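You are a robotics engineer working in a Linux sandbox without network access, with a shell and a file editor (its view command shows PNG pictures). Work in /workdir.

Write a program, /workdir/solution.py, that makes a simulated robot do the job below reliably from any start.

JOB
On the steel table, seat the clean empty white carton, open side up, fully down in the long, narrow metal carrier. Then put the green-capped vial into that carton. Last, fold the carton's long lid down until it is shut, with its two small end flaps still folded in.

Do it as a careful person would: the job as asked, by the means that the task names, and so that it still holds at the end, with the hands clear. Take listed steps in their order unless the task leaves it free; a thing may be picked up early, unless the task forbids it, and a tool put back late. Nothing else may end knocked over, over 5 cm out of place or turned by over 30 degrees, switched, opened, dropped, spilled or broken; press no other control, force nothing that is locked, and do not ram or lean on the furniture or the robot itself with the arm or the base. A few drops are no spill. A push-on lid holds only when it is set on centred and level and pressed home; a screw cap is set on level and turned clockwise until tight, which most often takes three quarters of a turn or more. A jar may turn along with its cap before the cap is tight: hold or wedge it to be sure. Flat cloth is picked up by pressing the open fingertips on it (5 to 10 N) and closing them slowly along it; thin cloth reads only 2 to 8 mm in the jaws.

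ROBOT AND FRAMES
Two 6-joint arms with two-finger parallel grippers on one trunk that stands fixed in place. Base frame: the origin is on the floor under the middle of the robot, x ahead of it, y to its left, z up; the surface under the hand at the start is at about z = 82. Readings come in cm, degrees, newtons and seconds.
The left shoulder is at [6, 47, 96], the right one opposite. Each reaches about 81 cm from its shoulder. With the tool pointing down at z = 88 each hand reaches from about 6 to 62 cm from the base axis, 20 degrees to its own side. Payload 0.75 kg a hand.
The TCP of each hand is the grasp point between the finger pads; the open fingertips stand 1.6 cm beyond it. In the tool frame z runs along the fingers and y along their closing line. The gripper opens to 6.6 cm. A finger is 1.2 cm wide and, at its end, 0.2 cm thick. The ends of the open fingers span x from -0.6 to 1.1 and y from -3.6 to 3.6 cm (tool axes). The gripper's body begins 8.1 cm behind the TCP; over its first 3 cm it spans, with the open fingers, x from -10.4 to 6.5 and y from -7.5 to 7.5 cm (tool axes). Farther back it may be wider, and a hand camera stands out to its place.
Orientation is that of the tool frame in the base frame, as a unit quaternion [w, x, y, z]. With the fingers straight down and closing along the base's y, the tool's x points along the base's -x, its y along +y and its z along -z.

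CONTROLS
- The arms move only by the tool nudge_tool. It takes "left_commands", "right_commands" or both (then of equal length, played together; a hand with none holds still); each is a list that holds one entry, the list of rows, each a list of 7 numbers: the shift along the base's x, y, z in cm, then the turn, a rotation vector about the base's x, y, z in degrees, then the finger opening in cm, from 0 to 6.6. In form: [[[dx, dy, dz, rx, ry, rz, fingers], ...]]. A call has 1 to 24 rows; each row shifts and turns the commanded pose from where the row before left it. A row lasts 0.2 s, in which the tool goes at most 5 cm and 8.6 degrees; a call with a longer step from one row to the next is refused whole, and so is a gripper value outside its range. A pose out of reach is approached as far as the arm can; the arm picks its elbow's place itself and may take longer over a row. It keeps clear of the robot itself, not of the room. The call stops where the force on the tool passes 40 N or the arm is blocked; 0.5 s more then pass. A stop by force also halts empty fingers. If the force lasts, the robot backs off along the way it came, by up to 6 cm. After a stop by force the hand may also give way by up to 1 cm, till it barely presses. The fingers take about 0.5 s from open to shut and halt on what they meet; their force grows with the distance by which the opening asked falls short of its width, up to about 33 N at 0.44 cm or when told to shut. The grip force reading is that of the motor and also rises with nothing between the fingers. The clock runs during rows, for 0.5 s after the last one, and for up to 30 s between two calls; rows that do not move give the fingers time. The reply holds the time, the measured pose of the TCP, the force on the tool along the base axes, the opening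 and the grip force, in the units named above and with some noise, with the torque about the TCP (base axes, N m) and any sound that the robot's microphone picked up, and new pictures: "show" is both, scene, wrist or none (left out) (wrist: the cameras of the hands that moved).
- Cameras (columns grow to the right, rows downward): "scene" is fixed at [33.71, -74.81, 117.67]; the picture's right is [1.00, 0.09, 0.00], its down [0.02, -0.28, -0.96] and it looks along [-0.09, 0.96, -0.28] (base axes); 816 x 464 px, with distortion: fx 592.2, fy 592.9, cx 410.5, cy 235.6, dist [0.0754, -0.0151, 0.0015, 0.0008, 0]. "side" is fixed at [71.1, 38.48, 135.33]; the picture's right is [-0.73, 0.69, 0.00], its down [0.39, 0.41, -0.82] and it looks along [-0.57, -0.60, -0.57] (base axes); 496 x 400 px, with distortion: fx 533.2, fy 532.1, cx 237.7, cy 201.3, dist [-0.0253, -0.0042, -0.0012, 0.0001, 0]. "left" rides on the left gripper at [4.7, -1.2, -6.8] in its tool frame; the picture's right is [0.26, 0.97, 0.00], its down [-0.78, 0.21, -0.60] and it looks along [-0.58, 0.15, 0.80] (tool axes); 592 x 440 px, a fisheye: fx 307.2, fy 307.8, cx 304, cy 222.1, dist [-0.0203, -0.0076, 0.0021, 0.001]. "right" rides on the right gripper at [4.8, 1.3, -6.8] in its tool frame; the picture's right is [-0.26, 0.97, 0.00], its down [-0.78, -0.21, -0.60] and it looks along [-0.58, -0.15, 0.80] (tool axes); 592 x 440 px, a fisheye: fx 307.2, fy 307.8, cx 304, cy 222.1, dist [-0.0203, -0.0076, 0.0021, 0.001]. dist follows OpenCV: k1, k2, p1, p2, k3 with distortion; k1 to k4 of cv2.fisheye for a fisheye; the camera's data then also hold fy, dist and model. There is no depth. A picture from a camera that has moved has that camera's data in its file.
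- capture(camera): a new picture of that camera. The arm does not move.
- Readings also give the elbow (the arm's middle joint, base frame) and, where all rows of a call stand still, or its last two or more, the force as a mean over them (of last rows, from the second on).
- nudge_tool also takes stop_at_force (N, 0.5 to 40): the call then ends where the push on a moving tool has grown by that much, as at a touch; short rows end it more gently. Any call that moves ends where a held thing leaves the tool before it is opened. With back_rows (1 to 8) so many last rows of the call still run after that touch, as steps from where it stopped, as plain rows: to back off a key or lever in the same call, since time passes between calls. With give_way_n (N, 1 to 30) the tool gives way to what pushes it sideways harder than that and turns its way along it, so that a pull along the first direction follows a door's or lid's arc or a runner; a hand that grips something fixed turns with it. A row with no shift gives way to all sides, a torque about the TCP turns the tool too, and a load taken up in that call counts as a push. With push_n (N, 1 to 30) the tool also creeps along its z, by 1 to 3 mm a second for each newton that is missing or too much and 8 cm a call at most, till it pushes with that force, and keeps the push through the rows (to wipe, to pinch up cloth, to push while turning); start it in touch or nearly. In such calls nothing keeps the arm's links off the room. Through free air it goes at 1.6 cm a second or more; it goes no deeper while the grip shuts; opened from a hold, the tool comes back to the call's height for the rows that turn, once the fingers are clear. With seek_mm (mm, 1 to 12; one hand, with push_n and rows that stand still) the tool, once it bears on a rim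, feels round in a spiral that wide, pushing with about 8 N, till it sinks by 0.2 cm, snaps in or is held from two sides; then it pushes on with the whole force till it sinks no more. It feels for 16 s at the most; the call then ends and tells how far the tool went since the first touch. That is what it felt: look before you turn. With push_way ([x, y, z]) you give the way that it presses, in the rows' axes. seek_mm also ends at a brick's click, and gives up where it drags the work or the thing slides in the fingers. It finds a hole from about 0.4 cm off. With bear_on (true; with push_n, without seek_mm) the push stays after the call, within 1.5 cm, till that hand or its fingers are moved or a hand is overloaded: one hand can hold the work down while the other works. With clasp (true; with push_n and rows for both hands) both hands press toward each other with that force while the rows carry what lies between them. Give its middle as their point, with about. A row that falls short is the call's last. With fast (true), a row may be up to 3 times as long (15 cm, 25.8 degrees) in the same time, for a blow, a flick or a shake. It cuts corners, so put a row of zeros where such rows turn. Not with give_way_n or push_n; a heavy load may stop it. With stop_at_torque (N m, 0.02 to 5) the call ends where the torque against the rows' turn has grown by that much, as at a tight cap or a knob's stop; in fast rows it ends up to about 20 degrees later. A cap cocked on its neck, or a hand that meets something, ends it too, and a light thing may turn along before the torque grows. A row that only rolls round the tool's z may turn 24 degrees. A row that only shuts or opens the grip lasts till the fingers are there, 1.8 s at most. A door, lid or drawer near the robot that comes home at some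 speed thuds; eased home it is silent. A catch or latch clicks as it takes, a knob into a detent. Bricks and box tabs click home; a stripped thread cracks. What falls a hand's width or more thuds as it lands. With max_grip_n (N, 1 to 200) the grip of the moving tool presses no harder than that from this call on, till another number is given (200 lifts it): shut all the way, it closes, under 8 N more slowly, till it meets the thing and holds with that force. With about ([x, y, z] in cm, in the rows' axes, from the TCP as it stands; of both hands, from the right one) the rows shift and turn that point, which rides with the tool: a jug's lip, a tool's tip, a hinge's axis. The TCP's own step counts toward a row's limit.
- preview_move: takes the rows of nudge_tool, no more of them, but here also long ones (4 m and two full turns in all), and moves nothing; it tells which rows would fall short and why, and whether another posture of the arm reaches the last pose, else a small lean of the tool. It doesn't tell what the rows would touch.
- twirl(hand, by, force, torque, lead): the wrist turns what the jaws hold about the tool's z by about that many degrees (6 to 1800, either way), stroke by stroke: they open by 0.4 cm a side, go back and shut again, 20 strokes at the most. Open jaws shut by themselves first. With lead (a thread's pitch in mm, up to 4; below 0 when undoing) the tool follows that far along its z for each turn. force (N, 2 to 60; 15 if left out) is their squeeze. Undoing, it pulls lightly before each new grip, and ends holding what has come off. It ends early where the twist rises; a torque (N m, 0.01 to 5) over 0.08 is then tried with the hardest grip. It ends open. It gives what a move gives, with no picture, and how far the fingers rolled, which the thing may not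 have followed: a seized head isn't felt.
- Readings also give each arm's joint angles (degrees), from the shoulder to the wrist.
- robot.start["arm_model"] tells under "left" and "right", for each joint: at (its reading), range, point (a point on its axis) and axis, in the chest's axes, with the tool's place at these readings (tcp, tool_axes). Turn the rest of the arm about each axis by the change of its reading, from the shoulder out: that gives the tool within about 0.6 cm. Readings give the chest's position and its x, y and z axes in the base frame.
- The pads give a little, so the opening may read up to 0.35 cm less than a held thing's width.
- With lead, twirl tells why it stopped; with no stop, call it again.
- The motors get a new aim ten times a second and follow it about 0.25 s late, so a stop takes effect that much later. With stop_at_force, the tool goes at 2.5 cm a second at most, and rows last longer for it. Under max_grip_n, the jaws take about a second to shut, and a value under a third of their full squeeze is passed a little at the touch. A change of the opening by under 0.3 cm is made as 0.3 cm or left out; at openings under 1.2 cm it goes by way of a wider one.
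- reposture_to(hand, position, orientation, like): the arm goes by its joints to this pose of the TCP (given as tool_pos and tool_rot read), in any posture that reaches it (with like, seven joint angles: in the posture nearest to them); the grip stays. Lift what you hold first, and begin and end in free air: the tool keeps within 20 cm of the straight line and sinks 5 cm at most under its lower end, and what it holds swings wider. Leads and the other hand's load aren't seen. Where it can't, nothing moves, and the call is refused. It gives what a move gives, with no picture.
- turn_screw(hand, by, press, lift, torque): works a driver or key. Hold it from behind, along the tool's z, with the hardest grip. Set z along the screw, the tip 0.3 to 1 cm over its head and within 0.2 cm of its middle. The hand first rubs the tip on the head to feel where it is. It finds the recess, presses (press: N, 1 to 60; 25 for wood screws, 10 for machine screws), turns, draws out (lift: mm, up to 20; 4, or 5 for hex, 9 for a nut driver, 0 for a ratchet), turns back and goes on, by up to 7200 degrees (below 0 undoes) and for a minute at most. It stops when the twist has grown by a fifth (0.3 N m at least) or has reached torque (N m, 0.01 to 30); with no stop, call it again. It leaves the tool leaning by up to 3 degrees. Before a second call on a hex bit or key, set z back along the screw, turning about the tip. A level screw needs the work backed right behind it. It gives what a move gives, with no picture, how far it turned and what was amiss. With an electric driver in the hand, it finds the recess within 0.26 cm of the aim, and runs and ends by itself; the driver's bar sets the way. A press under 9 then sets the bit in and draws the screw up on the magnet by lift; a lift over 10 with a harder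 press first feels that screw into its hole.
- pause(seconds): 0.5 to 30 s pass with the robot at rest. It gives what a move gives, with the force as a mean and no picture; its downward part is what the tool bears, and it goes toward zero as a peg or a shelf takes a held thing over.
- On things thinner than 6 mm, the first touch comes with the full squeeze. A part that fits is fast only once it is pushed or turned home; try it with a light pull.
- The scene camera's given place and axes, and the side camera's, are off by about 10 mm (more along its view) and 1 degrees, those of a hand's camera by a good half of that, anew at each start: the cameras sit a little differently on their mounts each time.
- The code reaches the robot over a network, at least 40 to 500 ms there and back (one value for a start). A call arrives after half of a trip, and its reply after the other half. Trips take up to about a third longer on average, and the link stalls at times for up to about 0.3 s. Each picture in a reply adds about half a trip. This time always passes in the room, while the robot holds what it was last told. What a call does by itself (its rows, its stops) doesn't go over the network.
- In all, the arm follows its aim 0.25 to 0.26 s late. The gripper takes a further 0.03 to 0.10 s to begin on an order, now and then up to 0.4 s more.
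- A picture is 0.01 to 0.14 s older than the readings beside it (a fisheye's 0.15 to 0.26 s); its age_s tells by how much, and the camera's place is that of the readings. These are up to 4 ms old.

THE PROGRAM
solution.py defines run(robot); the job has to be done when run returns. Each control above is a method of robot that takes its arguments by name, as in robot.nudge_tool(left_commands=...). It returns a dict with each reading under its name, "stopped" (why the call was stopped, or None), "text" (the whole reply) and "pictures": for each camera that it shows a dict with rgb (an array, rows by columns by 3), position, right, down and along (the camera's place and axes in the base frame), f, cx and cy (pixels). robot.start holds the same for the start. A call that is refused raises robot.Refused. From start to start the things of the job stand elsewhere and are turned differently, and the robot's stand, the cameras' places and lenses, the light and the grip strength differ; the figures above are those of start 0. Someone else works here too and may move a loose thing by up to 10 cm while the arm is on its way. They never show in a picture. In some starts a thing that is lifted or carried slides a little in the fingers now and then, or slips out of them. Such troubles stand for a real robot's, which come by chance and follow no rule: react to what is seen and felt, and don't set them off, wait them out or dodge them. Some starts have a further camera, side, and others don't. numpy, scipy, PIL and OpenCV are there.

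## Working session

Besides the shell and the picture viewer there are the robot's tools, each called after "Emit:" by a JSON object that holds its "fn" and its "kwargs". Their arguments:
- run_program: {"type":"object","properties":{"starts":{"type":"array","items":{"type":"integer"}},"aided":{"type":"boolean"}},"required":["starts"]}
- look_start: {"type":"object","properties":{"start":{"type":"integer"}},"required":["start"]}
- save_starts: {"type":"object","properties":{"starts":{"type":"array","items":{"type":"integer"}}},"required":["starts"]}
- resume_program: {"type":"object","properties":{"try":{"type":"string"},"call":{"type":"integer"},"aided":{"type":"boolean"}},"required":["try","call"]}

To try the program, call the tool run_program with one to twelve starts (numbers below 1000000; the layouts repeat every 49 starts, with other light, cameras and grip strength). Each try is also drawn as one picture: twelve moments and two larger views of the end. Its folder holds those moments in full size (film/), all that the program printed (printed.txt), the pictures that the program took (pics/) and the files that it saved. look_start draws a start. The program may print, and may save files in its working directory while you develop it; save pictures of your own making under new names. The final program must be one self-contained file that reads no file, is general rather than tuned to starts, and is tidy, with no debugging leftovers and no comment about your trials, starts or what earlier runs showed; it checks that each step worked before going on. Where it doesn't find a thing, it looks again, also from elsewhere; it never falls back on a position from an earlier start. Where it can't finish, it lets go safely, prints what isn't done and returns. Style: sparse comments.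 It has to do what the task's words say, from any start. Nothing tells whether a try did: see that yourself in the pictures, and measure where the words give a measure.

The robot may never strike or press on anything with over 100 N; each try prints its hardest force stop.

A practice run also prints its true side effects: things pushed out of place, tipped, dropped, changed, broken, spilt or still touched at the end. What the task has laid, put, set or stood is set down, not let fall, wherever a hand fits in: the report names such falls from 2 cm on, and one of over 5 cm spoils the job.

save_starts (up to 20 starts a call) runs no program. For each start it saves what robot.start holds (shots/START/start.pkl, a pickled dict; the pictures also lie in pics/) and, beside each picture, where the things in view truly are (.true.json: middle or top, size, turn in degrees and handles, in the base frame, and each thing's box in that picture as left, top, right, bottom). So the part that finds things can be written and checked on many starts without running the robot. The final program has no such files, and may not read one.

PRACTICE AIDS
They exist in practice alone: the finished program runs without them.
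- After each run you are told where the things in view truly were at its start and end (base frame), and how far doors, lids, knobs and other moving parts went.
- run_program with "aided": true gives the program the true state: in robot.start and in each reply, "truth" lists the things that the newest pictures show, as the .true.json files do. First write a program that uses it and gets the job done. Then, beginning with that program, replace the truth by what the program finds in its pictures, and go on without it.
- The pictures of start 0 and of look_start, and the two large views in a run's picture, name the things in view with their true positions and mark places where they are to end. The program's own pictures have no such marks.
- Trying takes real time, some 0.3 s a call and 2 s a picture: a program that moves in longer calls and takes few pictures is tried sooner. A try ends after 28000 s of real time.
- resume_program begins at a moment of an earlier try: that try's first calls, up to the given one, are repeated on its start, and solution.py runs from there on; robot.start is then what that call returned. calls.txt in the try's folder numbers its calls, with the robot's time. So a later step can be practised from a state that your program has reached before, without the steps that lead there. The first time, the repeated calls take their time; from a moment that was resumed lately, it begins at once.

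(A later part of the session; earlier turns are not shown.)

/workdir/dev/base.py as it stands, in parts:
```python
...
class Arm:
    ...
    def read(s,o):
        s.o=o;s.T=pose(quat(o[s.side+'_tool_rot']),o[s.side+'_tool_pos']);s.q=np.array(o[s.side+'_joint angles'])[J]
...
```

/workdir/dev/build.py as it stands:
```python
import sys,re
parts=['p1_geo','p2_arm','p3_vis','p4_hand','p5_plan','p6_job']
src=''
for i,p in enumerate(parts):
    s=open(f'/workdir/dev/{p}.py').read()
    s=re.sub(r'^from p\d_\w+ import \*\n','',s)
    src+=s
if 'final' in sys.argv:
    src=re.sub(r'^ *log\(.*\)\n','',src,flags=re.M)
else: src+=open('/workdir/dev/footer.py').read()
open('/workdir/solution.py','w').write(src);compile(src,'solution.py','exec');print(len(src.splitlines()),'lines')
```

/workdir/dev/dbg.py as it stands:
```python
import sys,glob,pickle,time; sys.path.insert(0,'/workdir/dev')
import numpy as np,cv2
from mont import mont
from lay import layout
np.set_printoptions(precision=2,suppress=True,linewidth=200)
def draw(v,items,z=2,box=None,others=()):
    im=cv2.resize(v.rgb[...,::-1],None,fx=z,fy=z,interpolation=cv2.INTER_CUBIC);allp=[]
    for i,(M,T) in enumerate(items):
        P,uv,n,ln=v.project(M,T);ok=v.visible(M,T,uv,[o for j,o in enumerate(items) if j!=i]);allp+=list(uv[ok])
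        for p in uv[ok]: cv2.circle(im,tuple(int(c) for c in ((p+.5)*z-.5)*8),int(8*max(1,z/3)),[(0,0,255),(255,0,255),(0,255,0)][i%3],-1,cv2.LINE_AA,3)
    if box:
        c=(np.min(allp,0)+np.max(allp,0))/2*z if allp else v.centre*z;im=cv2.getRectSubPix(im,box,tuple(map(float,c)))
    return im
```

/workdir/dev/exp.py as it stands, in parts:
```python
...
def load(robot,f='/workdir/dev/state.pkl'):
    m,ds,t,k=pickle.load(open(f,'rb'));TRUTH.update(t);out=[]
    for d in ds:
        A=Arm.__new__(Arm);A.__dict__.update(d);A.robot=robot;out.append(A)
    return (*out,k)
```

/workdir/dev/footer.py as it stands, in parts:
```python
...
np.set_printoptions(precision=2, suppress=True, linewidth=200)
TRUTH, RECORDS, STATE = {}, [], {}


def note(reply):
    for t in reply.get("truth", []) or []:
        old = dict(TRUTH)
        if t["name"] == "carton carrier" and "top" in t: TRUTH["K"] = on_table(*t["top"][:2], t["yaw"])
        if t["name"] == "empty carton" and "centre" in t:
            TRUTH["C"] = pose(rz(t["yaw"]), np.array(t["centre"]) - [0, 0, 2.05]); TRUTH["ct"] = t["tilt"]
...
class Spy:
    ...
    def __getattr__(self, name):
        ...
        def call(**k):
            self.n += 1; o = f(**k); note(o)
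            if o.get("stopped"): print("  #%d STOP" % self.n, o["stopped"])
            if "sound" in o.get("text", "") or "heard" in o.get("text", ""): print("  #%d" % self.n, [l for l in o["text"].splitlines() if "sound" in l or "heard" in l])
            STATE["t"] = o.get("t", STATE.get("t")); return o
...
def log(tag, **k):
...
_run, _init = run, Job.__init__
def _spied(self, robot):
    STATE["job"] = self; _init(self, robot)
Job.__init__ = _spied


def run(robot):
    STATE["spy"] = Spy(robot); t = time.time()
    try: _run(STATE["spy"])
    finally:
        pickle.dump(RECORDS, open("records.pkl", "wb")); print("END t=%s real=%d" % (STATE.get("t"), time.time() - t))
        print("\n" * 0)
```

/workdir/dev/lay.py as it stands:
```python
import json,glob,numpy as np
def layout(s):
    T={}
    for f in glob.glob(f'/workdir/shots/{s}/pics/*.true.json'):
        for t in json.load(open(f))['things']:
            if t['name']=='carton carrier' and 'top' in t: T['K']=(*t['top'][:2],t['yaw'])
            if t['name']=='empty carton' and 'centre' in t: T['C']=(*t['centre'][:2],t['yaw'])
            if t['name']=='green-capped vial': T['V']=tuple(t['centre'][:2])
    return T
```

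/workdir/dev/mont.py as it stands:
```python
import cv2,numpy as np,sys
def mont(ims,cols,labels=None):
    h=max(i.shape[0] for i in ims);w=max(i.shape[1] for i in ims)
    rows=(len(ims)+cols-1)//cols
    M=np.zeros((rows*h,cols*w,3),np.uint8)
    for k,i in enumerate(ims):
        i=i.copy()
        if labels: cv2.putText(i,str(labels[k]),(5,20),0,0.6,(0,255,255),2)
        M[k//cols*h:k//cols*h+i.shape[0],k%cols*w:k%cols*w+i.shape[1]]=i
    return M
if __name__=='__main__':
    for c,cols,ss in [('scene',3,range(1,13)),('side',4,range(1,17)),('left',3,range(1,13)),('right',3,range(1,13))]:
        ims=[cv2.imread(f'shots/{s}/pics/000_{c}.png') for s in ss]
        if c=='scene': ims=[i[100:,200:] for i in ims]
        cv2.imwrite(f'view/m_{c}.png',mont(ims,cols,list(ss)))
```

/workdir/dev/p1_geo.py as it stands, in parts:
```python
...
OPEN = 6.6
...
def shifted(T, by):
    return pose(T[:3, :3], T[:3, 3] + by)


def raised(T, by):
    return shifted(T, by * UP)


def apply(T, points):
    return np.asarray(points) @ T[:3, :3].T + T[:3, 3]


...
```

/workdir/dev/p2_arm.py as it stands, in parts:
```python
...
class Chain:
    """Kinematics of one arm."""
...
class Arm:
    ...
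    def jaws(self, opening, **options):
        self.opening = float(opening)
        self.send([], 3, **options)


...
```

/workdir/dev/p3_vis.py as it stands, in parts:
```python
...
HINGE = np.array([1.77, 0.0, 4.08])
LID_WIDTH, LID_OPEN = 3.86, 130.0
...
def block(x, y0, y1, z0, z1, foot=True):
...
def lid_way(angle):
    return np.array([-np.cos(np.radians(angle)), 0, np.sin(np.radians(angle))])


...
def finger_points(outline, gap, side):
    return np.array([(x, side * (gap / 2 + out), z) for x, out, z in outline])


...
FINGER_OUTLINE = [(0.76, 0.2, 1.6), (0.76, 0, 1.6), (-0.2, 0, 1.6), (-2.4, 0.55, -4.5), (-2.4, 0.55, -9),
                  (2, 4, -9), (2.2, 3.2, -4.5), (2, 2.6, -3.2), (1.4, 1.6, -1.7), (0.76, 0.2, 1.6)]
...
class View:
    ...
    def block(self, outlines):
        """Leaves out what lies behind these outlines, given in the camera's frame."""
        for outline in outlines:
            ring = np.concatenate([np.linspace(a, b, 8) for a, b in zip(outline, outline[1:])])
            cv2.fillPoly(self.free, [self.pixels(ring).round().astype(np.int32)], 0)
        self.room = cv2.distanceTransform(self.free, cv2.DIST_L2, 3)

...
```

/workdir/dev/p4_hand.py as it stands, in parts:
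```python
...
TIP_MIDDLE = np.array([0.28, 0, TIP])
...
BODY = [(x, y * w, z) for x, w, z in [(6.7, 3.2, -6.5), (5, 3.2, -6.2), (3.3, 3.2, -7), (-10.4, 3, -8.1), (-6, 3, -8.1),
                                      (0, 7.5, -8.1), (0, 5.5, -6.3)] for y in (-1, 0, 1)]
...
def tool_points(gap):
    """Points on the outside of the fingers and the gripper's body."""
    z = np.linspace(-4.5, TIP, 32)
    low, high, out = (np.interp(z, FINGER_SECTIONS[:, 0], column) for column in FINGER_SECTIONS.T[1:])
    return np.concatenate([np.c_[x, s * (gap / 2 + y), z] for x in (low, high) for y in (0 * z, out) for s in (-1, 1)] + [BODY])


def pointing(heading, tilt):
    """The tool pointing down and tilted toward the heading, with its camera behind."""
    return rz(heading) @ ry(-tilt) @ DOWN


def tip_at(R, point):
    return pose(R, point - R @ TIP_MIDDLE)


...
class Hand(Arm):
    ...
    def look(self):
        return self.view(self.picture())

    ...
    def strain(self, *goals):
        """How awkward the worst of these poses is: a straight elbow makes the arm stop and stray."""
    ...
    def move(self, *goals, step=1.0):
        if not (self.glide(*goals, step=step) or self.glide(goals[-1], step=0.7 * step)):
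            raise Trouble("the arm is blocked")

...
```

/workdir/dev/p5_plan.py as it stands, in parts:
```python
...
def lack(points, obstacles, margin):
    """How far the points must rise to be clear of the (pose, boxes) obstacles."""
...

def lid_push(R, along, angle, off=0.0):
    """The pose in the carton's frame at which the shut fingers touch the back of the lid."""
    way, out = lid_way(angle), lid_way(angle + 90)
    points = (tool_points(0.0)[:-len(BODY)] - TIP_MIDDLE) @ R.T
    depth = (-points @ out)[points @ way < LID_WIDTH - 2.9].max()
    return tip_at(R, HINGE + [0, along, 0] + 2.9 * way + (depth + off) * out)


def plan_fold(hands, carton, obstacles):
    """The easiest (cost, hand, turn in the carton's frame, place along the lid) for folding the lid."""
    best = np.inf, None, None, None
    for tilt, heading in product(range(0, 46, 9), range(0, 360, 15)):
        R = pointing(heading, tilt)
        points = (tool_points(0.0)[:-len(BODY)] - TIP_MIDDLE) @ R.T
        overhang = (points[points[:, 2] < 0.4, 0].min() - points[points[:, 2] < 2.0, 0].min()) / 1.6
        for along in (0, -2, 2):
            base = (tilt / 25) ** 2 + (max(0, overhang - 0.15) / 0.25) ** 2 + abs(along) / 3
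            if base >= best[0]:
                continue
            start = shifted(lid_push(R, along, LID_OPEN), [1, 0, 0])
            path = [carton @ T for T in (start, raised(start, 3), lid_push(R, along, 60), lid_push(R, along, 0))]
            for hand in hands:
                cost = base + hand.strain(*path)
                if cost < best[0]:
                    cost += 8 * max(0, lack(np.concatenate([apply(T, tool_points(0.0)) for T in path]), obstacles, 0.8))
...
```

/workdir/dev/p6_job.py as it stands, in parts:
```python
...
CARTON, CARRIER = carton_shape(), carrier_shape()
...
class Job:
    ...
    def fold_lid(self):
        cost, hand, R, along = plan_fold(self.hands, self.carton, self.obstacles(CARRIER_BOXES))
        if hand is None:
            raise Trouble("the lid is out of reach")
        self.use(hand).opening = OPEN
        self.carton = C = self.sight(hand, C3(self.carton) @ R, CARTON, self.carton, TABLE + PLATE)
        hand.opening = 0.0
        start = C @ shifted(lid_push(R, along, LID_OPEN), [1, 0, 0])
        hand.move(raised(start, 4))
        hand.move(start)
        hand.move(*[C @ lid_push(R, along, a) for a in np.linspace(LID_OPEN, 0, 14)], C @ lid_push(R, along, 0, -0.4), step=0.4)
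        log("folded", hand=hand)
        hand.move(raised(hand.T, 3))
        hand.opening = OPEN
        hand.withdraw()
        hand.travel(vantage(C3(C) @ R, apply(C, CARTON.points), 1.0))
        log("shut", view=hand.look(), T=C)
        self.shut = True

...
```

Emit:
{"fn": "run_program", "kwargs": {"starts": [3], "aided": true}}

```text
start 3: the program crashed; ended at 42 s after 23 calls; force stops 0; side effects: none; picture: runs/015_start3/film.png
truly, at the start (base frame, cm): empty carton middle [37.2, 13.8, 84.0], turned -115.0 degrees; carton carrier top [37.2, -3.7, 82.4], turned -131.0 degrees; green-capped vial middle [39.4, -18.8, 83.7], turned -90.0 degrees; empty carton top [37.2, 13.8, 82.2], turned -115.0 degrees; carton lid middle [35.9, 11.0, 87.6], turned to 130.3 degrees (shut 0.0, open 165.0); front dust flap middle [33.1, 15.6, 86.1], turned to -0.0 degrees (shut 0.0, open 150.0); rear dust flap middle [41.3, 11.9, 86.1], turned to -0.0 degrees (shut 0.0, open 150.0); carton carrier middle [37.2, -3.7, 83.8], turned -131.0 degrees; front dust flap middle [55.0, 17.0, 87.3], turned to 112.0 degrees (shut 0.0, open 150.0); flip-off cap middle [39.4, -18.8, 85.6], turned -90.0 degrees; packed vial middle [57.0, 18.0, 84.1], turned 153.0 degrees; packed vial middle [57.2, 16.3, 84.1], turned -75.0 degrees; packed vial middle [59.1, 18.2, 84.1], turned 81.0 degrees; carton lid middle [61.6, 14.5, 87.7], turned to 125.0 degrees (shut 0.0, open 165.0); packed vial middle [59.3, 16.5, 84.1], turned -37.0 degrees; packed vial middle [61.3, 18.3, 84.1], turned 39.0 degrees
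truly, at the end (base frame, cm): empty carton middle [37.2, 13.8, 84.0], turned -115.0 degrees; carton carrier top [37.2, -3.7, 82.4], turned -131.0 degrees; green-capped vial middle [39.4, -18.8, 83.7], turned -90.0 degrees; empty carton top [37.2, 13.8, 82.2], turned -115.0 degrees; carton lid middle [35.9, 11.0, 87.6], turned to 130.3 degrees (shut 0.0, open 165.0); front dust flap middle [33.1, 15.6, 86.1], turned to -0.0 degrees (shut 0.0, open 150.0); rear dust flap middle [41.3, 11.9, 86.1], turned to -0.0 degrees (shut 0.0, open 150.0); front dust flap middle [55.0, 17.0, 87.3], turned to 112.0 degrees (shut 0.0, open 150.0); carton carrier middle [37.2, -3.7, 83.8], turned -131.0 degrees; packed vial middle [57.0, 18.0, 84.1], turned 153.0 degrees; packed vial middle [59.1, 18.2, 84.1], turned 81.0 degrees; packed vial middle [59.3, 16.5, 84.1], turned -37.0 degrees; carton lid middle [61.6, 14.5, 87.7], turned to 125.0 degrees (shut 0.0, open 165.0); packed vial middle [61.3, 18.3, 84.1], turned 39.0 degrees; packed vial middle [61.4, 16.6, 84.1], turned 126.0 degrees; carton drawer middle [43.7, 26.4, 70.0], slid to 0.0 (shut 0.0, open 30.0)
truly, parts that move: carton lid turns from 0 (shut) to 165 (open) degrees: 130.3 at the start, 130.3 to 130.3 on the way, 130.3 at the end; front dust flap turns from 0 (shut) to 150 (open) degrees: -0 at the start, -0 to -0 on the way, -0 at the end; rear dust flap turns from 0 (shut) to 150 (open) degrees: -0 at the start, -0 to -0 on the way, -0 at the end; front dust flap turns from 0 (shut) to 150 (open) degrees: 112 at the start, 112 to 112 on the way, 112 at the end; carton lid turns from 0 (shut) to 165 (open) degrees: 125 at the start, 125 to 125 on the way, 125 at the end; sample box lid turns from 0 (shut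) to 115 (open) degrees: -0 at the start, -0 to -0 on the way, -0 at the end; tool drawer slides from 0 (shut) to 300 (open) mm: 0 at the start, 0 to 0 on the way, 0 at the end; carton lid turns from 0 (shut) to 165 (open) degrees: 125 at the start, 125 to 125 on the way, 125 at the end
#13 recognise K [36.5 -4.8 82.3] y-132 t1.7 score=0.75 || C[37.2 13.8 82. ] y-115 t0 K[37.2 -3.7] V[ 39.4 -18.8  83.7] t0 lid130.3
#23 recognise C [36.9 13.1 82.1] y-115 t0.7 score=0.77 || C[37.2 13.8 82. ] y-115 t0 K[37.2 -3.7] V[ 39.4 -18.8  83.7] t0 lid130.3
END t=41.6 real=49

Traceback (most recent call last):
  File "solution.py", line 1403, in run
    try: _run(STATE["spy"])
         ~~~~^^^^^^^^^^^^^^
  File "solution.py", line 1326, in run
    job.seat_carton()
    ~~~~~~~~~~~~~~~^^
  File "solution.py", line 1183, in seat_carton
    log("leg", leg=leg, direct=direct)
    ~~~^^^^^^^^^^^^^^^^^^^^^^^^^^^^^^^
  File "solution.py", line 1381, in log
    elif np.ndim(v) < 2: line += " %s=%s" % (key, np.round(v, 2) if v is not None and not isinstance(v, str) else v)
                                                  ~~~~~~~~^^^^^^
numpy._core._exceptions._UFuncOutputCastingError: Cannot cast ufunc 'multiply' output from dtype('float64') to dtype('bool') with casting rule 'same_kind'
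```

```bash
cd /workdir; python - <<'E'
p='dev/footer.py';s=open(p).read()
s=s.replace("np.round(v, 2) if v is not None and not isinstance(v, str) else v","np.round(v, 2) if v is not None and not isinstance(v, (str, bool)) else v")
s=s.replace("TRUTH, RECORDS, STATE = {}, [], {}","""TRUTH, RECORDS, STATE = {}, [], {}
_print, LOG = print, open("log.txt", "w")


def print(*a):
    _print(*a, file=LOG, flush=True)
    if not str(a[0]).lstrip().startswith("#"): _print(*a)
""")
s=s.replace('''        print("\\n" * 0)\n''','')
open(p,'w').write(s)
E
python dev/build.py
```

```text
1412 lines
```

Emit:
{"fn": "run_program", "kwargs": {"starts": [3], "aided": true}}

```text
start 3: the program ran to its end; ended at 194 s after 122 calls; force stops 0; side effects: none; picture: runs/016_start3/film.png
truly, at the start (base frame, cm): empty carton middle [37.2, 13.8, 84.0], turned -115.0 degrees; carton carrier top [37.2, -3.7, 82.4], turned -131.0 degrees; green-capped vial middle [39.4, -18.8, 83.7], turned -90.0 degrees; empty carton top [37.2, 13.8, 82.2], turned -115.0 degrees; carton lid middle [35.9, 11.0, 87.6], turned to 130.3 degrees (shut 0.0, open 165.0); front dust flap middle [33.1, 15.6, 86.1], turned to -0.0 degrees (shut 0.0, open 150.0); rear dust flap middle [41.3, 11.9, 86.1], turned to -0.0 degrees (shut 0.0, open 150.0); carton carrier middle [37.2, -3.7, 83.8], turned -131.0 degrees; front dust flap middle [55.0, 17.0, 87.3], turned to 112.0 degrees (shut 0.0, open 150.0); flip-off cap middle [39.4, -18.8, 85.6], turned -90.0 degrees; packed vial middle [57.0, 18.0, 84.1], turned 153.0 degrees; packed vial middle [57.2, 16.3, 84.1], turned -75.0 degrees; packed vial middle [59.1, 18.2, 84.1], turned 81.0 degrees; carton lid middle [61.6, 14.5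, 87.7], turned to 125.0 degrees (shut 0.0, open 165.0); packed vial middle [59.3, 16.5, 84.1], turned -37.0 degrees; packed vial middle [61.3, 18.3, 84.1], turned 39.0 degrees
truly, at the end (base frame, cm): empty carton middle [39.0, -1.5, 84.4], turned -131.0 degrees; carton carrier top [37.0, -3.5, 82.4], turned -131.0 degrees; green-capped vial middle [38.9, -1.7, 84.3], turned -104.0 degrees; empty carton top [38.7, -1.8, 82.6], turned -131.0 degrees; carton lid middle [38.7, -1.9, 88.5], turned to 72.7 degrees (shut 0.0, open 165.0); sample box lid middle [61.2, 40.0, 86.8], turned to -0.0 degrees (shut 0.0, open 115.0); front dust flap middle [55.0, 17.0, 87.3], turned to 112.0 degrees (shut 0.0, open 150.0); lidded sample box middle [61.4, 40.0, 84.3], turned -94.0 degrees; start button middle [60.7, -55.5, 88.2], slid to -0.0 (shut 0.0, open 0.4); rear dust flap middle [42.6, -4.2, 86.4], turned to -0.0 degrees (shut 0.0, open 150.0); carton drawer middle [43.7, 26.4, 70.0], slid to 0.0 (shut 0.0, open 30.0); packed vial middle [57.0, 18.0, 84.1], turned 153.0 degrees; reject tray middle [62.4, -43.5, 84.2], turned -93.0 degrees; vial rack middle [62.4, -32.5, 82.9], turned -90.0 degrees; front dust flap middle [35.8, 1.7, 86.4], turned to -0.0 degrees (shut 0.0, open 150.0); capless vial middle [63.4, -44.8, 84.1], turned -40.0 degrees
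truly, parts that move: carton lid turns from 0 (shut) to 165 (open) degrees: 130.3 at the start, 130.3 to 130.3 on the way, 130.3 at the end; front dust flap turns from 0 (shut) to 150 (open) degrees: -0 at the start, -0 to -0 on the way, -0 at the end; rear dust flap turns from 0 (shut) to 150 (open) degrees: -0 at the start, -0 to -0 on the way, -0 at the end; front dust flap turns from 0 (shut) to 150 (open) degrees: 112 at the start, 112 to 112 on the way, 112 at the end; carton lid turns from 0 (shut) to 165 (open) degrees: 125 at the start, 125 to 125 on the way, 125 at the end; sample box lid turns from 0 (shut) to 115 (open) degrees: -0 at the start, -0 to -0 on the way, -0 at the end; tool drawer slides from 0 (shut) to 300 (open) mm: 0 at the start, 0 to 0 on the way, 0 at the end; carton lid turns from 0 (shut) to 165 (open) degrees: 125 at the start, 125 to 125 on the way, 125 at the end
END t=193.4 real=220
```

```bash
cd /workdir; cat runs/016_start3/log.txt
```

```text
#13 recognise K [36.5 -4.8 82.3] y-132 t1.8 score=0.75 || C[37.2 13.8 82. ] y-115 t0 K[37.2 -3.7] V[ 39.4 -18.8  83.7] t0 lid130.3
#23 recognise C [36.9 13.1 82.1] y-115 t0.8 score=0.77 || C[37.2 13.8 82. ] y-115 t0 K[37.2 -3.7] V[ 39.4 -18.8  83.7] t0 lid130.3
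#23 leg left c0.3 t15 direct=True || C[37.2 13.8 82. ] y-115 t0 K[37.2 -3.7] V[ 39.4 -18.8  83.7] t0 lid130.3
#28 recognise K [36.5 -4.1 81.9] y-132 t1.3 score=0.7 || C[37.2 13.8 82. ] y-115 t0 K[37.2 -3.7] V[ 39.4 -18.8  83.7] t0 lid130.3
#33 recognise C [36.7 13.1 82. ] y-115 t0.4 score=0.82 || C[37.2 13.8 82. ] y-115 t0 K[37.2 -3.7] V[ 39.4 -18.8  83.7] t0 lid130.3
#36 low C [36.8 13.3 82.1] y-115 t0.3 score=0.84 || C[37.2 13.8 82. ] y-115 t0 K[37.2 -3.7] V[ 39.4 -18.8  83.7] t0 lid130.3
#41 held gap 0.04 || C[37.2 13.8 82. ] y-114 t1 K[37.2 -3.7] V[ 39.4 -18.8  83.7] t0 lid131.4
#44 held gap 0.04 || C[37.1 13.7 88.2] y-114 t1 K[37.2 -3.7] V[ 39.4 -18.8  83.7] t0 lid131.4
#47 hover gap 0.04 || C[31.7 -3.9 88.2] y-131 t0 K[37.2 -3.7] V[ 39.4 -18.8  83.7] t0 lid131.5
#50 hover gap 0.04 || C[34.7 -1.9 87.2] y-131 t0 K[37.2 -3.7] V[ 39.4 -18.8  83.7] t0 lid131.5
#55 seated gap 0.04 lag=0.09 || C[37.  -3.6 82.4] y-131 t0 rel[0.08 0.07 0.35] 0 K[37.  -3.5] V[ 39.4 -18.8  83.7] t0 lid131.6
#62 recognise K [36.3 -4.2 81.9] y-132 t1.1 score=0.79 || C[37.  -3.6 82.4] y-131 t0 rel[0.08 0.07 0.35] 0 K[37.  -3.5] V[ 39.4 -18.8  83.7] t0 lid131.6
#70 vial cap=[ 39.38 -20.13  85.56] || C[37.  -3.6 82.4] y-131 t0 rel[0.08 0.07 0.35] 0 K[37.  -3.5] V[ 39.4 -18.8  83.7] t0 lid131.6
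#70 leg right c0.0 t0 direct=True || C[37.  -3.6 82.4] y-131 t0 rel[0.08 0.07 0.35] 0 K[37.  -3.5] V[ 39.4 -18.8  83.7] t0 lid131.6
#75 recognise C [37.6 -5.6 82.3] y-134 t3.4 score=0.87 || C[37.  -3.6 82.4] y-131 t0 rel[0.08 0.07 0.35] 0 K[37.  -3.5] V[ 39.4 -18.8  83.7] t0 lid131.6
#81 vial cap=[ 39.66 -19.65  85.64] || C[37.  -3.6 82.4] y-131 t0 rel[0.08 0.07 0.35] 0 K[37.  -3.5] V[ 39.4 -18.8  83.7] t0 lid131.6
#84 vial cap=[ 39.73 -19.65  85.59] || C[37.  -3.6 82.4] y-131 t0 rel[0.08 0.07 0.35] 0 K[37.  -3.5] V[ 39.4 -18.8  83.7] t0 lid131.6
#89 heldvial gap 1.44 || C[37.  -3.6 82.4] y-131 t0 rel[0.08 0.07 0.35] 0 K[37.  -3.5] V[ 39.2 -18.8  83.7] t0 lid131.6
#92 heldvial gap 1.44 || C[37.  -3.6 82.4] y-131 t0 rel[0.08 0.07 0.35] 0 K[37.  -3.5] V[ 39.2 -18.6  89.8] t1 lid131.6
#95 heldvial gap 1.44 || C[37.  -3.6 82.4] y-131 t0 rel[0.08 0.07 0.35] 0 K[37.  -3.5] V[36.6 -3.9 92.4] t2 lid131.6
#95 recognise C [37.6 -4.7 82.5] y-134 t0.2 score=0.84 || C[37.  -3.6 82.4] y-131 t0 rel[0.08 0.07 0.35] 0 K[37.  -3.5] V[36.6 -3.9 92.4] t2 lid131.6
#106 recognise C [37.7 -4.8 82.4] y-135 t0.3 score=0.86 || C[36.9 -3.7 82.4] y-131 t0 rel[0.22 0.06 0.35] 0 K[37.  -3.5] V[36.9 -3.8 84.3] t0 lid131.6
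#109 recognise C [37.5 -4.7 82.2] y-135 t0.7 score=0.82 || C[36.9 -3.7 82.4] y-131 t0 rel[0.22 0.06 0.35] 0 K[37.  -3.5] V[36.9 -3.8 84.3] t0 lid131.6
#113 folded gap 0.00 || C[39.  -1.5 82.4] y-131 t14 rel[-2.82  0.2   0.45] 0 K[37.  -3.5] V[39.  -1.6 84.3] t14 lid72.7
#118 shut [37.6 -4.8 82.4] y-135 t0.0 || C[39.  -1.5 82.4] y-131 t12 rel[-2.82  0.2   0.35] 0 K[37.  -3.5] V[38.9 -1.7 84.3] t12 lid72.7
END t=193.4 real=220
```

```bash
cd /workdir; python - <<'E'
p='dev/p5_plan.py';s=open(p).read()
i=s.index('def lid_push')
s=s[:i]+'''def lid_push(R, along, angle, off=0.0):
    """The pose in the carton's frame at which the shut fingers touch the back of the lid.
    They slide toward the hinge as it shuts, so that they bear down on the carton and don't shove it."""
    way, out = lid_way(angle), lid_way(angle + 90)
    radius = np.interp(angle, (30, 105), (2.0, 3.1))
    points = (tool_points(0.0)[:-len(BODY)] - TIP_MIDDLE) @ R.T
    depth = (-points @ out)[points @ way < LID_WIDTH - radius].max()
    return tip_at(R, HINGE + [0, along, 0] + radius * way + (depth + off) * out)


def plan_fold(hands, carton, obstacles):
    """The easiest (cost, hand, turn in the carton's frame, place along the lid) for folding the lid."""
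    best = np.inf, None, None, None
    for tilt, side, along, hand in product(range(0, 46, 5), (1, -1), (0, 1, 2, 3), hands):
        R, along = pointing(90 * side, tilt), -side * along
        astride = [carton @ tip_at(R, [x, along, z]) for x, z in [(1.8, 8.5), (1.8, 4.7), (0.9, 3), (0, 3)]]
        cost = (tilt / 25) ** 2 + abs(along) / 3
        if cost < best[0]:
            cost += hand.strain(*astride, carton @ tip_at(R, [3.8, along, 8.5]))
        if cost < best[0]:
            cost += 8 * max(0, lack(np.concatenate([apply(T, tool_points(OPEN)) for T in astride[:3]]), obstacles, 0.5))
            best = min(best, (cost, hand, R, along), key=lambda b: b[0])
    return best
'''
open(p,'w').write(s)
p='dev/p6_job.py';s=open(p).read()
i=s.index('        hand.opening = 0.0\n        start = C @');j=s.index('        hand.move(raised(hand.T, 3))\n        hand.opening = OPEN')
s=s[:i]+'''
        def at(x, z):
            return C @ tip_at(R, [x, along, z])
        hand.move(at(1.8, 8.5))
        hand.move(at(1.8, 4.7), at(0.9, 4.7), step=0.7)
        log("astride", view=hand.look())
        hand.move(at(0.9, 3.0), step=0.7)
        log("astride", view=hand.look())
        for gap in (6.0, 5.5, 5.0, 4.5, 4.0):
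            hand.opening = gap
            hand.move(at(gap / 2 - 2.0 - 0.1 * (gap - 4), 3.0), step=0.2)
            log("squeeze", view=hand.look())
        hand.jaws(5.2)
        hand.move(at(0.3, 8.8))
        log("up", view=hand.look())
        hand.opening = 0.0
        start = C @ shifted(lid_push(R, along, 105), [0.7, 0, 0])
        hand.move(raised(start, 1.8))
        hand.move(start)
        for a in (105, 90, 75, 60, 45, 30, 15, 0):
            hand.move(C @ lid_push(R, along, a), step=0.4)
            log("push", view=hand.look(), a=a)
        hand.move(C @ lid_push(R, along, 0, -0.4), step=0.4)
'''+s[j:]
open(p,'w').write(s)
p='dev/footer.py';s=open(p).read()
s=s.replace('''def _spied(self, robot):
    STATE["job"] = self; _init(self, robot)
Job.__init__ = _spied
''','''def _spied(self, robot):
    STATE["job"] = self
    if not RESUME: return _init(self, robot)
    d, hs, t = pickle.load(open(RESUME, "rb")); TRUTH.update(t); self.__dict__.update(d); self.robot = robot; self.hands = []; self.first_views = self.start_views = None
    for x in hs:
        h = Hand.__new__(Hand); h.__dict__.update(x); h.robot = robot; h.chain = Chain.__new__(Chain); h.chain.__dict__.update(x["chain"]); self.hands.append(h)
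    Job.get_ready = lambda self: None
Job.__init__ = _spied


def _saving(f):
    def g(self, *a, **k):
        d = {n: v for n, v in self.__dict__.items() if n not in ("robot", "hands", "first_views", "start_views")}
        hs = [{n: (v.__dict__ if n == "chain" else v) for n, v in h.__dict__.items() if n != "robot"} for h in self.hands]
        pickle.dump((d, hs, TRUTH), open("state_%d.pkl" % STATE["spy"].n, "wb")); print("#%d STEP %s" % (STATE["spy"].n, f.__name__))
        return f(self, *a, **k)
    return g
for _n in ("seat_carton", "load_vial", "fold_lid"): setattr(Job, _n, _saving(getattr(Job, _n)))
''')
s=s.replace('''            self.n += 1; o = f(**k); note(o)''','''            self.n += 1; t0 = time.time(); o = f(**k); note(o); STATE["wait"] = STATE.get("wait", 0) + time.time() - t0''')
s=s.replace('''print("END t=%s real=%d" % (STATE.get("t"), time.time() - t))''','''print("END t=%s real=%d sim=%d" % (STATE.get("t"), time.time() - t, STATE.get("wait", 0)))''')
open(p,'w').write(s)
p='dev/build.py';s=open(p).read()
s=s.replace("else: src+=open","else: src+='\\nRESUME = %r\\n'%(sys.argv[1] if len(sys.argv)>1 else None)+open")
open(p,'w').write(s)
E
python dev/build.py; tail -3 runs/016_start3/calls.txt | cut -c1-200; cd dev; python t8.py 0 1 | awk '{printf "%s ", $1; for(i=2;i<=NF;i++) if($i ~ /^L:/) printf "%s %s %s %s | ", $i,$(i+1),$(i+3),$(i+4)}'; python t8.py 28 3 | head -2
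```

```text
1442 lines
120 189.0 s nudge_tool
121 192.3 s nudge_tool
122 193.4 s nudge_tool
0 L:r t0 a0 c0.0 | 1 L:r t35 a0 c2.3 | 2 L:r t10 a0 c0.2 | 3 L:r t0 a0 c0.1 | 4 L:r t25 a0 c1.0 | 5 L:r t0 a0 c0.0 | 6 L:l t20 a0 c0.6 | 7 L:l t25 a0 c1.2 | 8 L:r t0 a0 c0.0 | 9 L:l t5 a0 c0.1 | 10 L:l t15 a0 c0.4 | 11 L:r t0 a0 c0.0 | 12 L:r t20 a0 c0.6 | 13 L:r t25 a0 c1.1 | 14 L:r t0 a0 c0.0 | 15 L:l t5 a0 c0.0 | 16 L:l t5 a0 c0.0 | 17 L:l t5 a0 c0.1 | 18 L:l t40 a2 c3.4 | 19 L:l t45 a-3 c4.6 | 20 L:r t0 a0 c0.0 | 21 L:r t0 a0 c0.0 | 22 L:r t0 a0 c0.0 | 23 L:r t10 a0 c0.2 | 24 L:r t0 a0 c0.1 | 25 L:r t20 a0 c0.7 | 26 L:r t0 a0 c0.0 | 27 L:r t0 a0 c0.0 | 28 L:l t0 a0 c0.0 | 29 L:r t0 a0 c0.0 | 30 L:r t0 a0 c0.0 | 31 L:l t40 a-2 c3.5 | 32 L:r t45 a-3 c4.3 | 33 L:r t15 a0 c0.4 | 34 L:r t0 a0 c0.0 | 35 L:r t0 a0 c0.0 | 36 L:l t30 a0 c1.5 | 37 L:r t5 a0 c0.1 | 38 L:r t15 a0 c0.4 | 39 L:r t0 a0 c0.0 | 40 L:l t30 a1 c3.3 | 41 L:r t0 a0 c0.0 | 42 L:l t0 a0 c0.0 | 43 L:r t0 a0 c0.1 | 44 L:r t0 a0 c0.0 | 45 L:r t10 a0 c0.2 | 46 L:r t0 a0 c0.0 | 47 L:r t0 a0 c0.1 | 48 L:r t0 a0 c0.0 | 28 C:l t5 e[66, 88] c53.9 V:l t35 e[59, 75] c3.4 drop0.2 L:l t0 h90 a0 c0.0 0s
31 C:l t40 e[94, 43] c28.9 V:r t0 e[89, 67] c18.4 via[42. -9.] V:l t40 e[66, 51] c12.4 drop1.6 L:l t40 h90 a-2 c3.5 1sTraceback (most recent call last):
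  File "/workdir/dev/t8.py", line 25, in <module>
    print(line,f'{time.time()-t:.0f}s',flush=True)
    ~~~~~^^^^^^^^^^^^^^^^^^^^^^^^^^^^^^^^^^^^^^^^^
BrokenPipeError: [Errno 32] Broken pipe
Exception ignored on flushing sys.stdout:
BrokenPipeError: [Errno 32] Broken pipe
```

Emit:
{"fn": "run_program", "kwargs": {"starts": [3,0], "aided": true}}

```text
start 3: the program ran to its end; ended at 245 s after 171 calls; force stops 0; side effects: none; picture: runs/017_start3/film.png
truly, at the start (base frame, cm): empty carton middle [37.2, 13.8, 84.0], turned -115.0 degrees; carton carrier top [37.2, -3.7, 82.4], turned -131.0 degrees; green-capped vial middle [39.4, -18.8, 83.7], turned -90.0 degrees; empty carton top [37.2, 13.8, 82.2], turned -115.0 degrees; carton lid middle [35.9, 11.0, 87.6], turned to 130.3 degrees (shut 0.0, open 165.0); front dust flap middle [33.1, 15.6, 86.1], turned to -0.0 degrees (shut 0.0, open 150.0); rear dust flap middle [41.3, 11.9, 86.1], turned to -0.0 degrees (shut 0.0, open 150.0); carton carrier middle [37.2, -3.7, 83.8], turned -131.0 degrees; front dust flap middle [55.0, 17.0, 87.3], turned to 112.0 degrees (shut 0.0, open 150.0); flip-off cap middle [39.4, -18.8, 85.6], turned -90.0 degrees; packed vial middle [57.0, 18.0, 84.1], turned 153.0 degrees; packed vial middle [57.2, 16.3, 84.1], turned -75.0 degrees; packed vial middle [59.1, 18.2, 84.1], turned 81.0 degrees; carton lid middle [61.6, 14.5, 87.7], turned to 125.0 degrees (shut 0.0, open 165.0); packed vial middle [59.3, 16.5, 84.1], turned -37.0 degrees; packed vial middle [61.3, 18.3, 84.1], turned 39.0 degrees
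truly, at the end (base frame, cm): empty carton middle [36.7, -3.8, 84.4], turned -131.0 degrees; carton carrier top [37.1, -3.6, 82.4], turned -131.0 degrees; green-capped vial middle [36.9, -3.6, 84.3], turned -104.0 degrees; empty carton top [36.7, -3.8, 82.6], turned -131.0 degrees; carton lid middle [36.7, -3.8, 86.6], turned to -0.0 degrees (shut 0.0, open 165.0); sample box lid middle [61.2, 40.0, 86.8], turned to -0.0 degrees (shut 0.0, open 115.0); rear dust flap middle [40.1, -6.8, 86.5], turned to -0.0 degrees (shut 0.0, open 150.0); front dust flap middle [55.0, 17.0, 87.3], turned to 112.0 degrees (shut 0.0, open 150.0); lidded sample box middle [61.4, 40.0, 84.3], turned -94.0 degrees; flip-off cap middle [36.9, -3.6, 86.2], turned -104.0 degrees; carton drawer middle [43.7, 26.4, 70.0], slid to 0.0 (shut 0.0, open 30.0); start button middle [60.7, -55.5, 88.2], slid to -0.0 (shut 0.0, open 0.4); packed vial middle [57.0, 18.0, 84.1], turned 153.0 degrees; reject tray middle [62.4, -43.5, 84.2], turned -93.0 degrees; front dust flap middle [33.3, -0.9, 86.5], turned to -0.0 degrees (shut 0.0, open 150.0); vial rack middle [62.4, -32.5, 82.9], turned -90.0 degrees
truly, parts that move: carton lid turns from 0 (shut) to 165 (open) degrees: 130.3 at the start, 130.3 to 130.3 on the way, 130.3 at the end; front dust flap turns from 0 (shut) to 150 (open) degrees: -0 at the start, -0 to -0 on the way, -0 at the end; rear dust flap turns from 0 (shut) to 150 (open) degrees: -0 at the start, -0 to -0 on the way, -0 at the end; front dust flap turns from 0 (shut) to 150 (open) degrees: 112 at the start, 112 to 112 on the way, 112 at the end; carton lid turns from 0 (shut) to 165 (open) degrees: 125 at the start, 125 to 125 on the way, 125 at the end; sample box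 lid turns from 0 (shut) to 115 (open) degrees: -0 at the start, -0 to -0 on the way, -0 at the end; tool drawer slides from 0 (shut) to 300 (open) mm: 0 at the start, 0 to 0 on the way, 0 at the end; carton lid turns from 0 (shut) to 165 (open) degrees: 125 at the start, 125 to 125 on the way, 125 at the end
END t=245.1 real=265 sim=254

start 0: the program ran to its end; ended at 240 s after 174 calls; force stops 0; side effects: none; picture: runs/017_start0/film.png
truly, at the start (base frame, cm): empty carton middle [40.8, 5.3, 84.1], turned -16.0 degrees; carton carrier top [39.0, -13.7, 82.4], turned 3.0 degrees; green-capped vial middle [29.8, -23.8, 83.7], turned -90.0 degrees; empty carton top [40.8, 5.3, 82.2], turned -16.0 degrees; carton lid middle [43.8, 4.4, 87.6], turned to 130.2 degrees (shut 0.0, open 165.0); flip-off cap middle [29.8, -23.8, 85.6], turned -90.0 degrees; carton carrier middle [39.0, -13.7, 83.8], turned 3.0 degrees; front dust flap middle [39.6, 1.0, 86.1], turned to -0.0 degrees (shut 0.0, open 150.0); rear dust flap middle [42.1, 9.6, 86.1], turned to -0.0 degrees (shut 0.0, open 150.0); front dust flap middle [45.4, 12.0, 87.3], turned to 112.0 degrees (shut 0.0, open 150.0); transparent box middle [53.3, -23.0, 84.7], turned -88.0 degrees; packed vial middle [47.6, 11.3, 84.1], turned -75.0 degrees; packed vial middle [47.4, 13.0, 84.1], turned 153.0 degrees; carton lid middle [52.0, 9.5, 87.7], turned to 125.0 degrees (shut 0.0, open 165.0); packed vial middle [49.5, 13.2, 84.1], turned 81.0 degrees; packed vial middle [49.7, 11.5, 84.1], turned -37.0 degrees
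truly, at the end (base frame, cm): empty carton middle [39.7, -13.8, 84.4], turned 2.0 degrees; carton carrier top [39.0, -14.0, 82.4], turned 3.0 degrees; green-capped vial middle [39.6, -13.8, 84.3], turned -133.0 degrees; empty carton top [39.7, -13.8, 82.6], turned 2.0 degrees; carton lid middle [39.7, -13.8, 86.6], turned to -0.0 degrees (shut 0.0, open 165.0); sample box lid middle [51.6, 35.0, 86.8], turned to -0.0 degrees (shut 0.0, open 115.0); front dust flap middle [39.9, -18.3, 86.5], turned to -0.0 degrees (shut 0.0, open 150.0); carton lid middle [52.8, 43.2, 87.7], turned to 125.0 degrees (shut 0.0, open 165.0); lidded sample box middle [51.8, 35.0, 84.3], turned -94.0 degrees; flip-off cap middle [39.6, -13.8, 86.2], turned -133.0 degrees; vial rack middle [52.8, -37.5, 82.9], turned -90.0 degrees; oil-stained carton middle [52.8, 46.2, 84.0], turned -90.0 degrees; carton carrier middle [39.0, -14.0, 83.8], turned 3.0 degrees; reject tray middle [52.8, -48.5, 84.2], turned -93.0 degrees; front dust flap middle [45.4, 12.0, 87.3], turned to 112.0 degrees (shut 0.0, open 150.0); capless vial middle [53.8, -49.8, 84.1], turned -40.0 degrees
truly, parts that move: carton lid turns from 0 (shut) to 165 (open) degrees: 130.2 at the start, 130.2 to 130.2 on the way, 130.2 at the end; front dust flap turns from 0 (shut) to 150 (open) degrees: -0 at the start, -0 to -0 on the way, -0 at the end; rear dust flap turns from 0 (shut) to 150 (open) degrees: -0 at the start, -0 to -0 on the way, -0 at the end; front dust flap turns from 0 (shut) to 150 (open) degrees: 112 at the start, 112 to 112 on the way, 112 at the end; carton lid turns from 0 (shut) to 165 (open) degrees: 125 at the start, 125 to 125 on the way, 125 at the end; sample box lid turns from 0 (shut)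 to 115 (open) degrees: -0 at the start, -0 to -0 on the way, -0 at the end; carton lid turns from 0 (shut) to 165 (open) degrees: 125 at the start, 125 to 125 on the way, 125 at the end; front dust flap turns from 0 (shut) to 150 (open) degrees: 112 at the start, -0 to 112 on the way, -0 at the end
END t=240.0 real=260 sim=248
```

```bash
cd /workdir; for d in runs/017*; do echo $d; grep -A40 "STEP fold" $d/log.txt | sed 's/K\[.*lid/lid/' ; done; grep -B40 "STEP fold" runs/017_start0/log.txt | cut -c1-150
```

```text
runs/017_start0
#108 STEP fold_lid
#113 recognise C [ 39.7 -13.8  82.4] y-1 t0.9 score=0.85 || C[ 39.4 -13.9  82.4] y3 t0 rel[0.41 0.18 0.35] 0 lid131.0
#117 astride || C[ 39.4 -13.9  82.4] y3 t0 rel[0.41 0.18 0.35] 0 lid131.0
#120 astride || C[ 39.4 -13.9  82.4] y3 t0 rel[0.41 0.18 0.35] 0 lid131.0
#123 squeeze || C[ 39.4 -13.9  82.4] y3 t0 rel[0.41 0.18 0.35] 0 lid131.0
#126 squeeze || C[ 39.4 -13.9  82.4] y2 t0 rel[0.41 0.18 0.35] -1 lid123.0
#129 squeeze || C[ 39.5 -13.9  82.4] y2 t0 rel[0.51 0.17 0.45] -1 lid114.8
#132 squeeze || C[ 39.6 -13.9  82.4] y2 t0 rel[0.61 0.17 0.35] -1 lid107.4
#135 squeeze || C[ 39.7 -13.9  82.4] y2 t0 rel[0.71 0.16 0.35] -1 lid97.4
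#139 up || C[ 39.7 -13.9  82.4] y2 t0 rel[0.71 0.16 0.35] -1 lid97.4
#144 push a=105 || C[ 39.7 -13.9  82.4] y2 t0 rel[0.71 0.16 0.35] -1 lid96.9
#147 push a=90 || C[ 39.7 -13.9  82.4] y2 t0 rel[0.71 0.16 0.35] -1 lid85.9
#150 push a=75 || C[ 39.7 -13.9  82.4] y2 t0 rel[0.71 0.16 0.35] -1 lid72.3
#153 push a=60 || C[ 39.6 -13.9  82.4] y2 t0 rel[0.61 0.17 0.35] -1 lid52.1
#156 push a=45 || C[ 39.6 -13.9  82.4] y2 t0 rel[0.61 0.17 0.35] -1 lid34.9
#159 push a=30 || C[ 39.6 -13.9  82.4] y2 t0 rel[0.61 0.17 0.35] -1 lid22.5
#162 push a=15 || C[ 39.6 -13.9  82.4] y2 t0 rel[0.61 0.17 0.35] -1 lid13.5
  #163 ['heard: thud']
#165 push a=0 || C[ 39.6 -13.9  82.4] y2 t0 rel[0.61 0.17 0.35] -1 lid-0.0
#171 shut [ 39.6 -13.9  82.4] y-1 t0.0 || C[ 39.7 -13.8  82.4] y2 t0 rel[0.71 0.16 0.35] -1 lid-0.0
END t=240.0 real=260 sim=248
runs/017_start3
#105 STEP fold_lid
#110 recognise C [37.4 -4.5 82.5] y-134 t0.4 score=0.82 || C[36.8 -3.6 82.4] y-131 t0 rel[ 0.2  -0.23  0.35] 0 lid130.6
#114 astride || C[36.8 -3.6 82.4] y-131 t0 rel[ 0.2  -0.23  0.35] 0 lid130.6
#117 astride || C[36.8 -3.6 82.4] y-131 t0 rel[ 0.2  -0.23  0.35] 0 lid130.6
#120 squeeze || C[36.8 -3.6 82.4] y-131 t0 rel[ 0.2  -0.23  0.45] 0 lid130.4
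#123 squeeze || C[36.9 -3.5 82.4] y-131 t0 rel[ 0.06 -0.22  0.45] 0 lid123.9
#126 squeeze || C[36.8 -3.6 82.4] y-131 t0 rel[ 0.2  -0.23  0.35] 0 lid114.8
#129 squeeze || C[36.8 -3.7 82.4] y-131 t0 rel[ 0.27 -0.16  0.35] 0 lid107.7
#132 squeeze || C[36.6 -3.8 82.4] y-131 t0 rel[ 0.48 -0.25  0.45] 0 lid99.5
#136 up || C[36.6 -3.8 82.4] y-131 t0 rel[ 0.48 -0.25  0.35] 0 lid98.7
#141 push a=105 || C[36.6 -3.8 82.4] y-131 t0 rel[ 0.48 -0.25  0.35] 0 lid98.7
#144 push a=90 || C[36.7 -3.8 82.4] y-131 t0 rel[ 0.41 -0.17  0.35] 0 lid86.2
#147 push a=75 || C[36.7 -3.8 82.4] y-131 t0 rel[ 0.41 -0.17  0.45] 0 lid71.8
#150 push a=60 || C[36.7 -3.8 82.4] y-131 t0 rel[ 0.41 -0.17  0.35] 0 lid53.1
#153 push a=45 || C[36.7 -3.8 82.4] y-131 t0 rel[ 0.41 -0.17  0.35] 0 lid42.0
#156 push a=30 || C[36.7 -3.8 82.4] y-131 t0 rel[ 0.41 -0.17  0.35] 0 lid29.4
#159 push a=15 || C[36.7 -3.8 82.4] y-131 t0 rel[ 0.41 -0.17  0.35] 0 lid12.8
  #160 ['heard: thud']
#162 push a=0 || C[36.7 -3.8 82.4] y-131 t0 rel[ 0.41 -0.17  0.35] 0 lid-0.0
#168 shut [37.4 -4.6 82.4] y-134 t0.0 || C[36.7 -3.8 82.4] y-131 t0 rel[ 0.41 -0.17  0.35] 0 lid-0.0
END t=245.1 real=265 sim=254
#8 STEP seat_carton
#13 recognise K [ 39.3 -13.6  82.2] y0 t1.0 score=0.76 || C[40.8  5.3 82. ] y-16 t0 K[ 39.  -13.7] V[ 29.8 -23.8  83.7] t0 lid130.2
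#23 recognise C [40.   6.7 82.6] y-17 t4.7 score=0.87 || C[40.8  5.3 82. ] y-16 t0 K[ 39.  -13.7] V[ 29.8 -23.8  83.7] t0 lid130.2
#23 leg right c1.5 t25 direct=True || C[40.8  5.3 82. ] y-16 t0 K[ 39.  -13.7] V[ 29.8 -23.8  83.7] t0 lid130.2
#31 recognise K [ 39.5 -13.9  82. ] y0 t1.1 score=0.74 || C[40.8  5.3 82. ] y-16 t0 K[ 39.  -13.7] V[ 29.8 -23.8  83.7] t0 lid130.2
#36 recognise C [41.1  5.2 82.1] y-19 t0.5 score=0.81 || C[40.8  5.3 82. ] y-16 t0 K[ 39.  -13.7] V[ 29.8 -23.8  83.7] t0 lid130.2
#39 low C [40.9  5.1 81.9] y-19 t0.5 score=0.75 || C[40.8  5.3 82. ] y-16 t0 K[ 39.  -13.7] V[ 29.8 -23.8  83.7] t0 lid130.2
#44 held gap 0.03 || C[40.7  5.4 82. ] y-16 t0 K[ 39.  -13.7] V[ 29.8 -23.8  83.7] t0 lid130.7
#47 held gap 0.03 || C[40.5  5.3 87.6] y-16 t1 K[ 39.  -13.7] V[ 29.8 -23.8  83.7] t0 lid130.8
#50 hover gap 0.03 || C[ 42.8 -17.8  87.6] y2 t2 K[ 39.  -13.7] V[ 29.8 -23.8  83.7] t0 lid130.8
#53 hover gap 0.03 || C[ 39.3 -16.7  86.6] y2 t2 K[ 39.  -13.7] V[ 29.8 -23.8  83.7] t0 lid130.9
#59 seated gap 0.03 lag=0.19 || C[ 39.4 -13.9  82.4] y3 t0 rel[0.41 0.18 0.35] 0 K[ 39.  -14.1] V[ 29.8 -23.8  83.7] t0 lid131.0
#66 recognise K [ 39.6 -14.1  81.9] y0 t0.6 score=0.79 || C[ 39.4 -13.9  82.4] y3 t0 rel[0.41 0.18 0.35] 0 K[ 39.  -14.1] V[ 29.8 -23.8  83.7] t0 lid1
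#66 STEP load_vial
#71 vial cap=[ 30.1  -23.91  85.59] || C[ 39.4 -13.9  82.4] y3 t0 rel[0.41 0.18 0.35] 0 K[ 39.  -14.1] V[ 29.8 -23.8  83.7] t0 lid131.0
#71 leg right c0.0 t0 direct=True || C[ 39.4 -13.9  82.4] y3 t0 rel[0.41 0.18 0.35] 0 K[ 39.  -14.1] V[ 29.8 -23.8  83.7] t0 lid131.0
#76 recognise C [ 39.8 -13.8  82.3] y0 t0.5 score=0.82 || C[ 39.4 -13.9  82.4] y3 t0 rel[0.41 0.18 0.35] 0 K[ 39.  -14.1] V[ 29.8 -23.8  83.7] t0 lid1
#82 vial cap=[ 29.85 -23.77  85.56] || C[ 39.4 -13.9  82.4] y3 t0 rel[0.41 0.18 0.35] 0 K[ 39.  -14.1] V[ 29.8 -23.8  83.7] t0 lid131.0
#85 vial cap=[ 29.8  -23.8   85.57] || C[ 39.4 -13.9  82.4] y3 t0 rel[0.41 0.18 0.35] 0 K[ 39.  -14.1] V[ 29.8 -23.8  83.7] t0 lid131.0
#92 heldvial gap 1.40 || C[ 39.4 -13.9  82.4] y3 t0 rel[0.41 0.18 0.35] 0 K[ 39.  -14.1] V[ 29.8 -23.7  83.8] t0 lid131.0
#95 heldvial gap 1.40 || C[ 39.4 -13.9  82.4] y3 t0 rel[0.41 0.18 0.35] 0 K[ 39.  -14.1] V[ 29.7 -23.7  90.1] t0 lid131.0
#98 heldvial gap 1.40 || C[ 39.4 -13.9  82.4] y3 t0 rel[0.41 0.18 0.35] 0 K[ 39.  -14.1] V[ 39.6 -13.9  89.8] t1 lid131.0
#98 recognise C [ 39.7 -13.8  82.5] y-1 t0.2 score=0.78 || C[ 39.4 -13.9  82.4] y3 t0 rel[0.41 0.18 0.35] 0 K[ 39.  -14.1] V[ 39.6 -13.9  89.8] t1 lid
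#108 recognise C [ 39.7 -13.8  82.4] y0 t0.1 score=0.83 || C[ 39.4 -13.9  82.4] y3 t0 rel[0.41 0.18 0.35] 0 K[ 39.  -14.1] V[ 39.5 -13.9  84.3] t0 lid
#108 STEP fold_lid
```

```bash
cd /workdir; cat > dev/rec.py <<'E'
from dbg import *
from p6_job import *
def view_of(r):
    d=r['view'];pic=dict(rgb=d['rgb'],f=d['f'][0],fy=d['f'][1],cx=d['centre'][0],cy=d['centre'][1],dist=list(d['k'][:5]),model='fisheye' if d['fisheye'] else '')
    v=View(pic,d['T'])
    if 'hand' in r:
        h=r['hand'];v.block([apply(inv(h['mount']),finger_points(FINGER_OUTLINE,h['gap'],s)) for s in(1,-1)])
    return v
def recs(run,*tags):
    return [r for r in pickle.load(open(glob.glob(f'/workdir/runs/{run}/records.pkl')[0],'rb')) if 'view' in r and (not tags or r['tag'] in tags)]
def sheet(ims,cols,name='/workdir/view/a.png'):
    h,w=ims[0].shape[:2]
    ims=[cv2.resize(i,(w,h)) for i in ims]+[np.zeros_like(ims[0])]*(-len(ims)%cols)
    cv2.imwrite(name,np.vstack([np.hstack(ims[i:i+cols]) for i in range(0,len(ims),cols)]))
E
cd dev; python - <<'E'
from rec import *
ims=[]
for run in('017_start3','017_start0'):
    for r in recs(run,'hover','seated'):
        v=view_of(r);C=r['hand']['T']@inv(r['grip'])
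        ims.append(draw(v,[(CARTON,C),(CARRIER,r['K'])],1))
sheet(ims,3)
E
```

```text
(no output)
```

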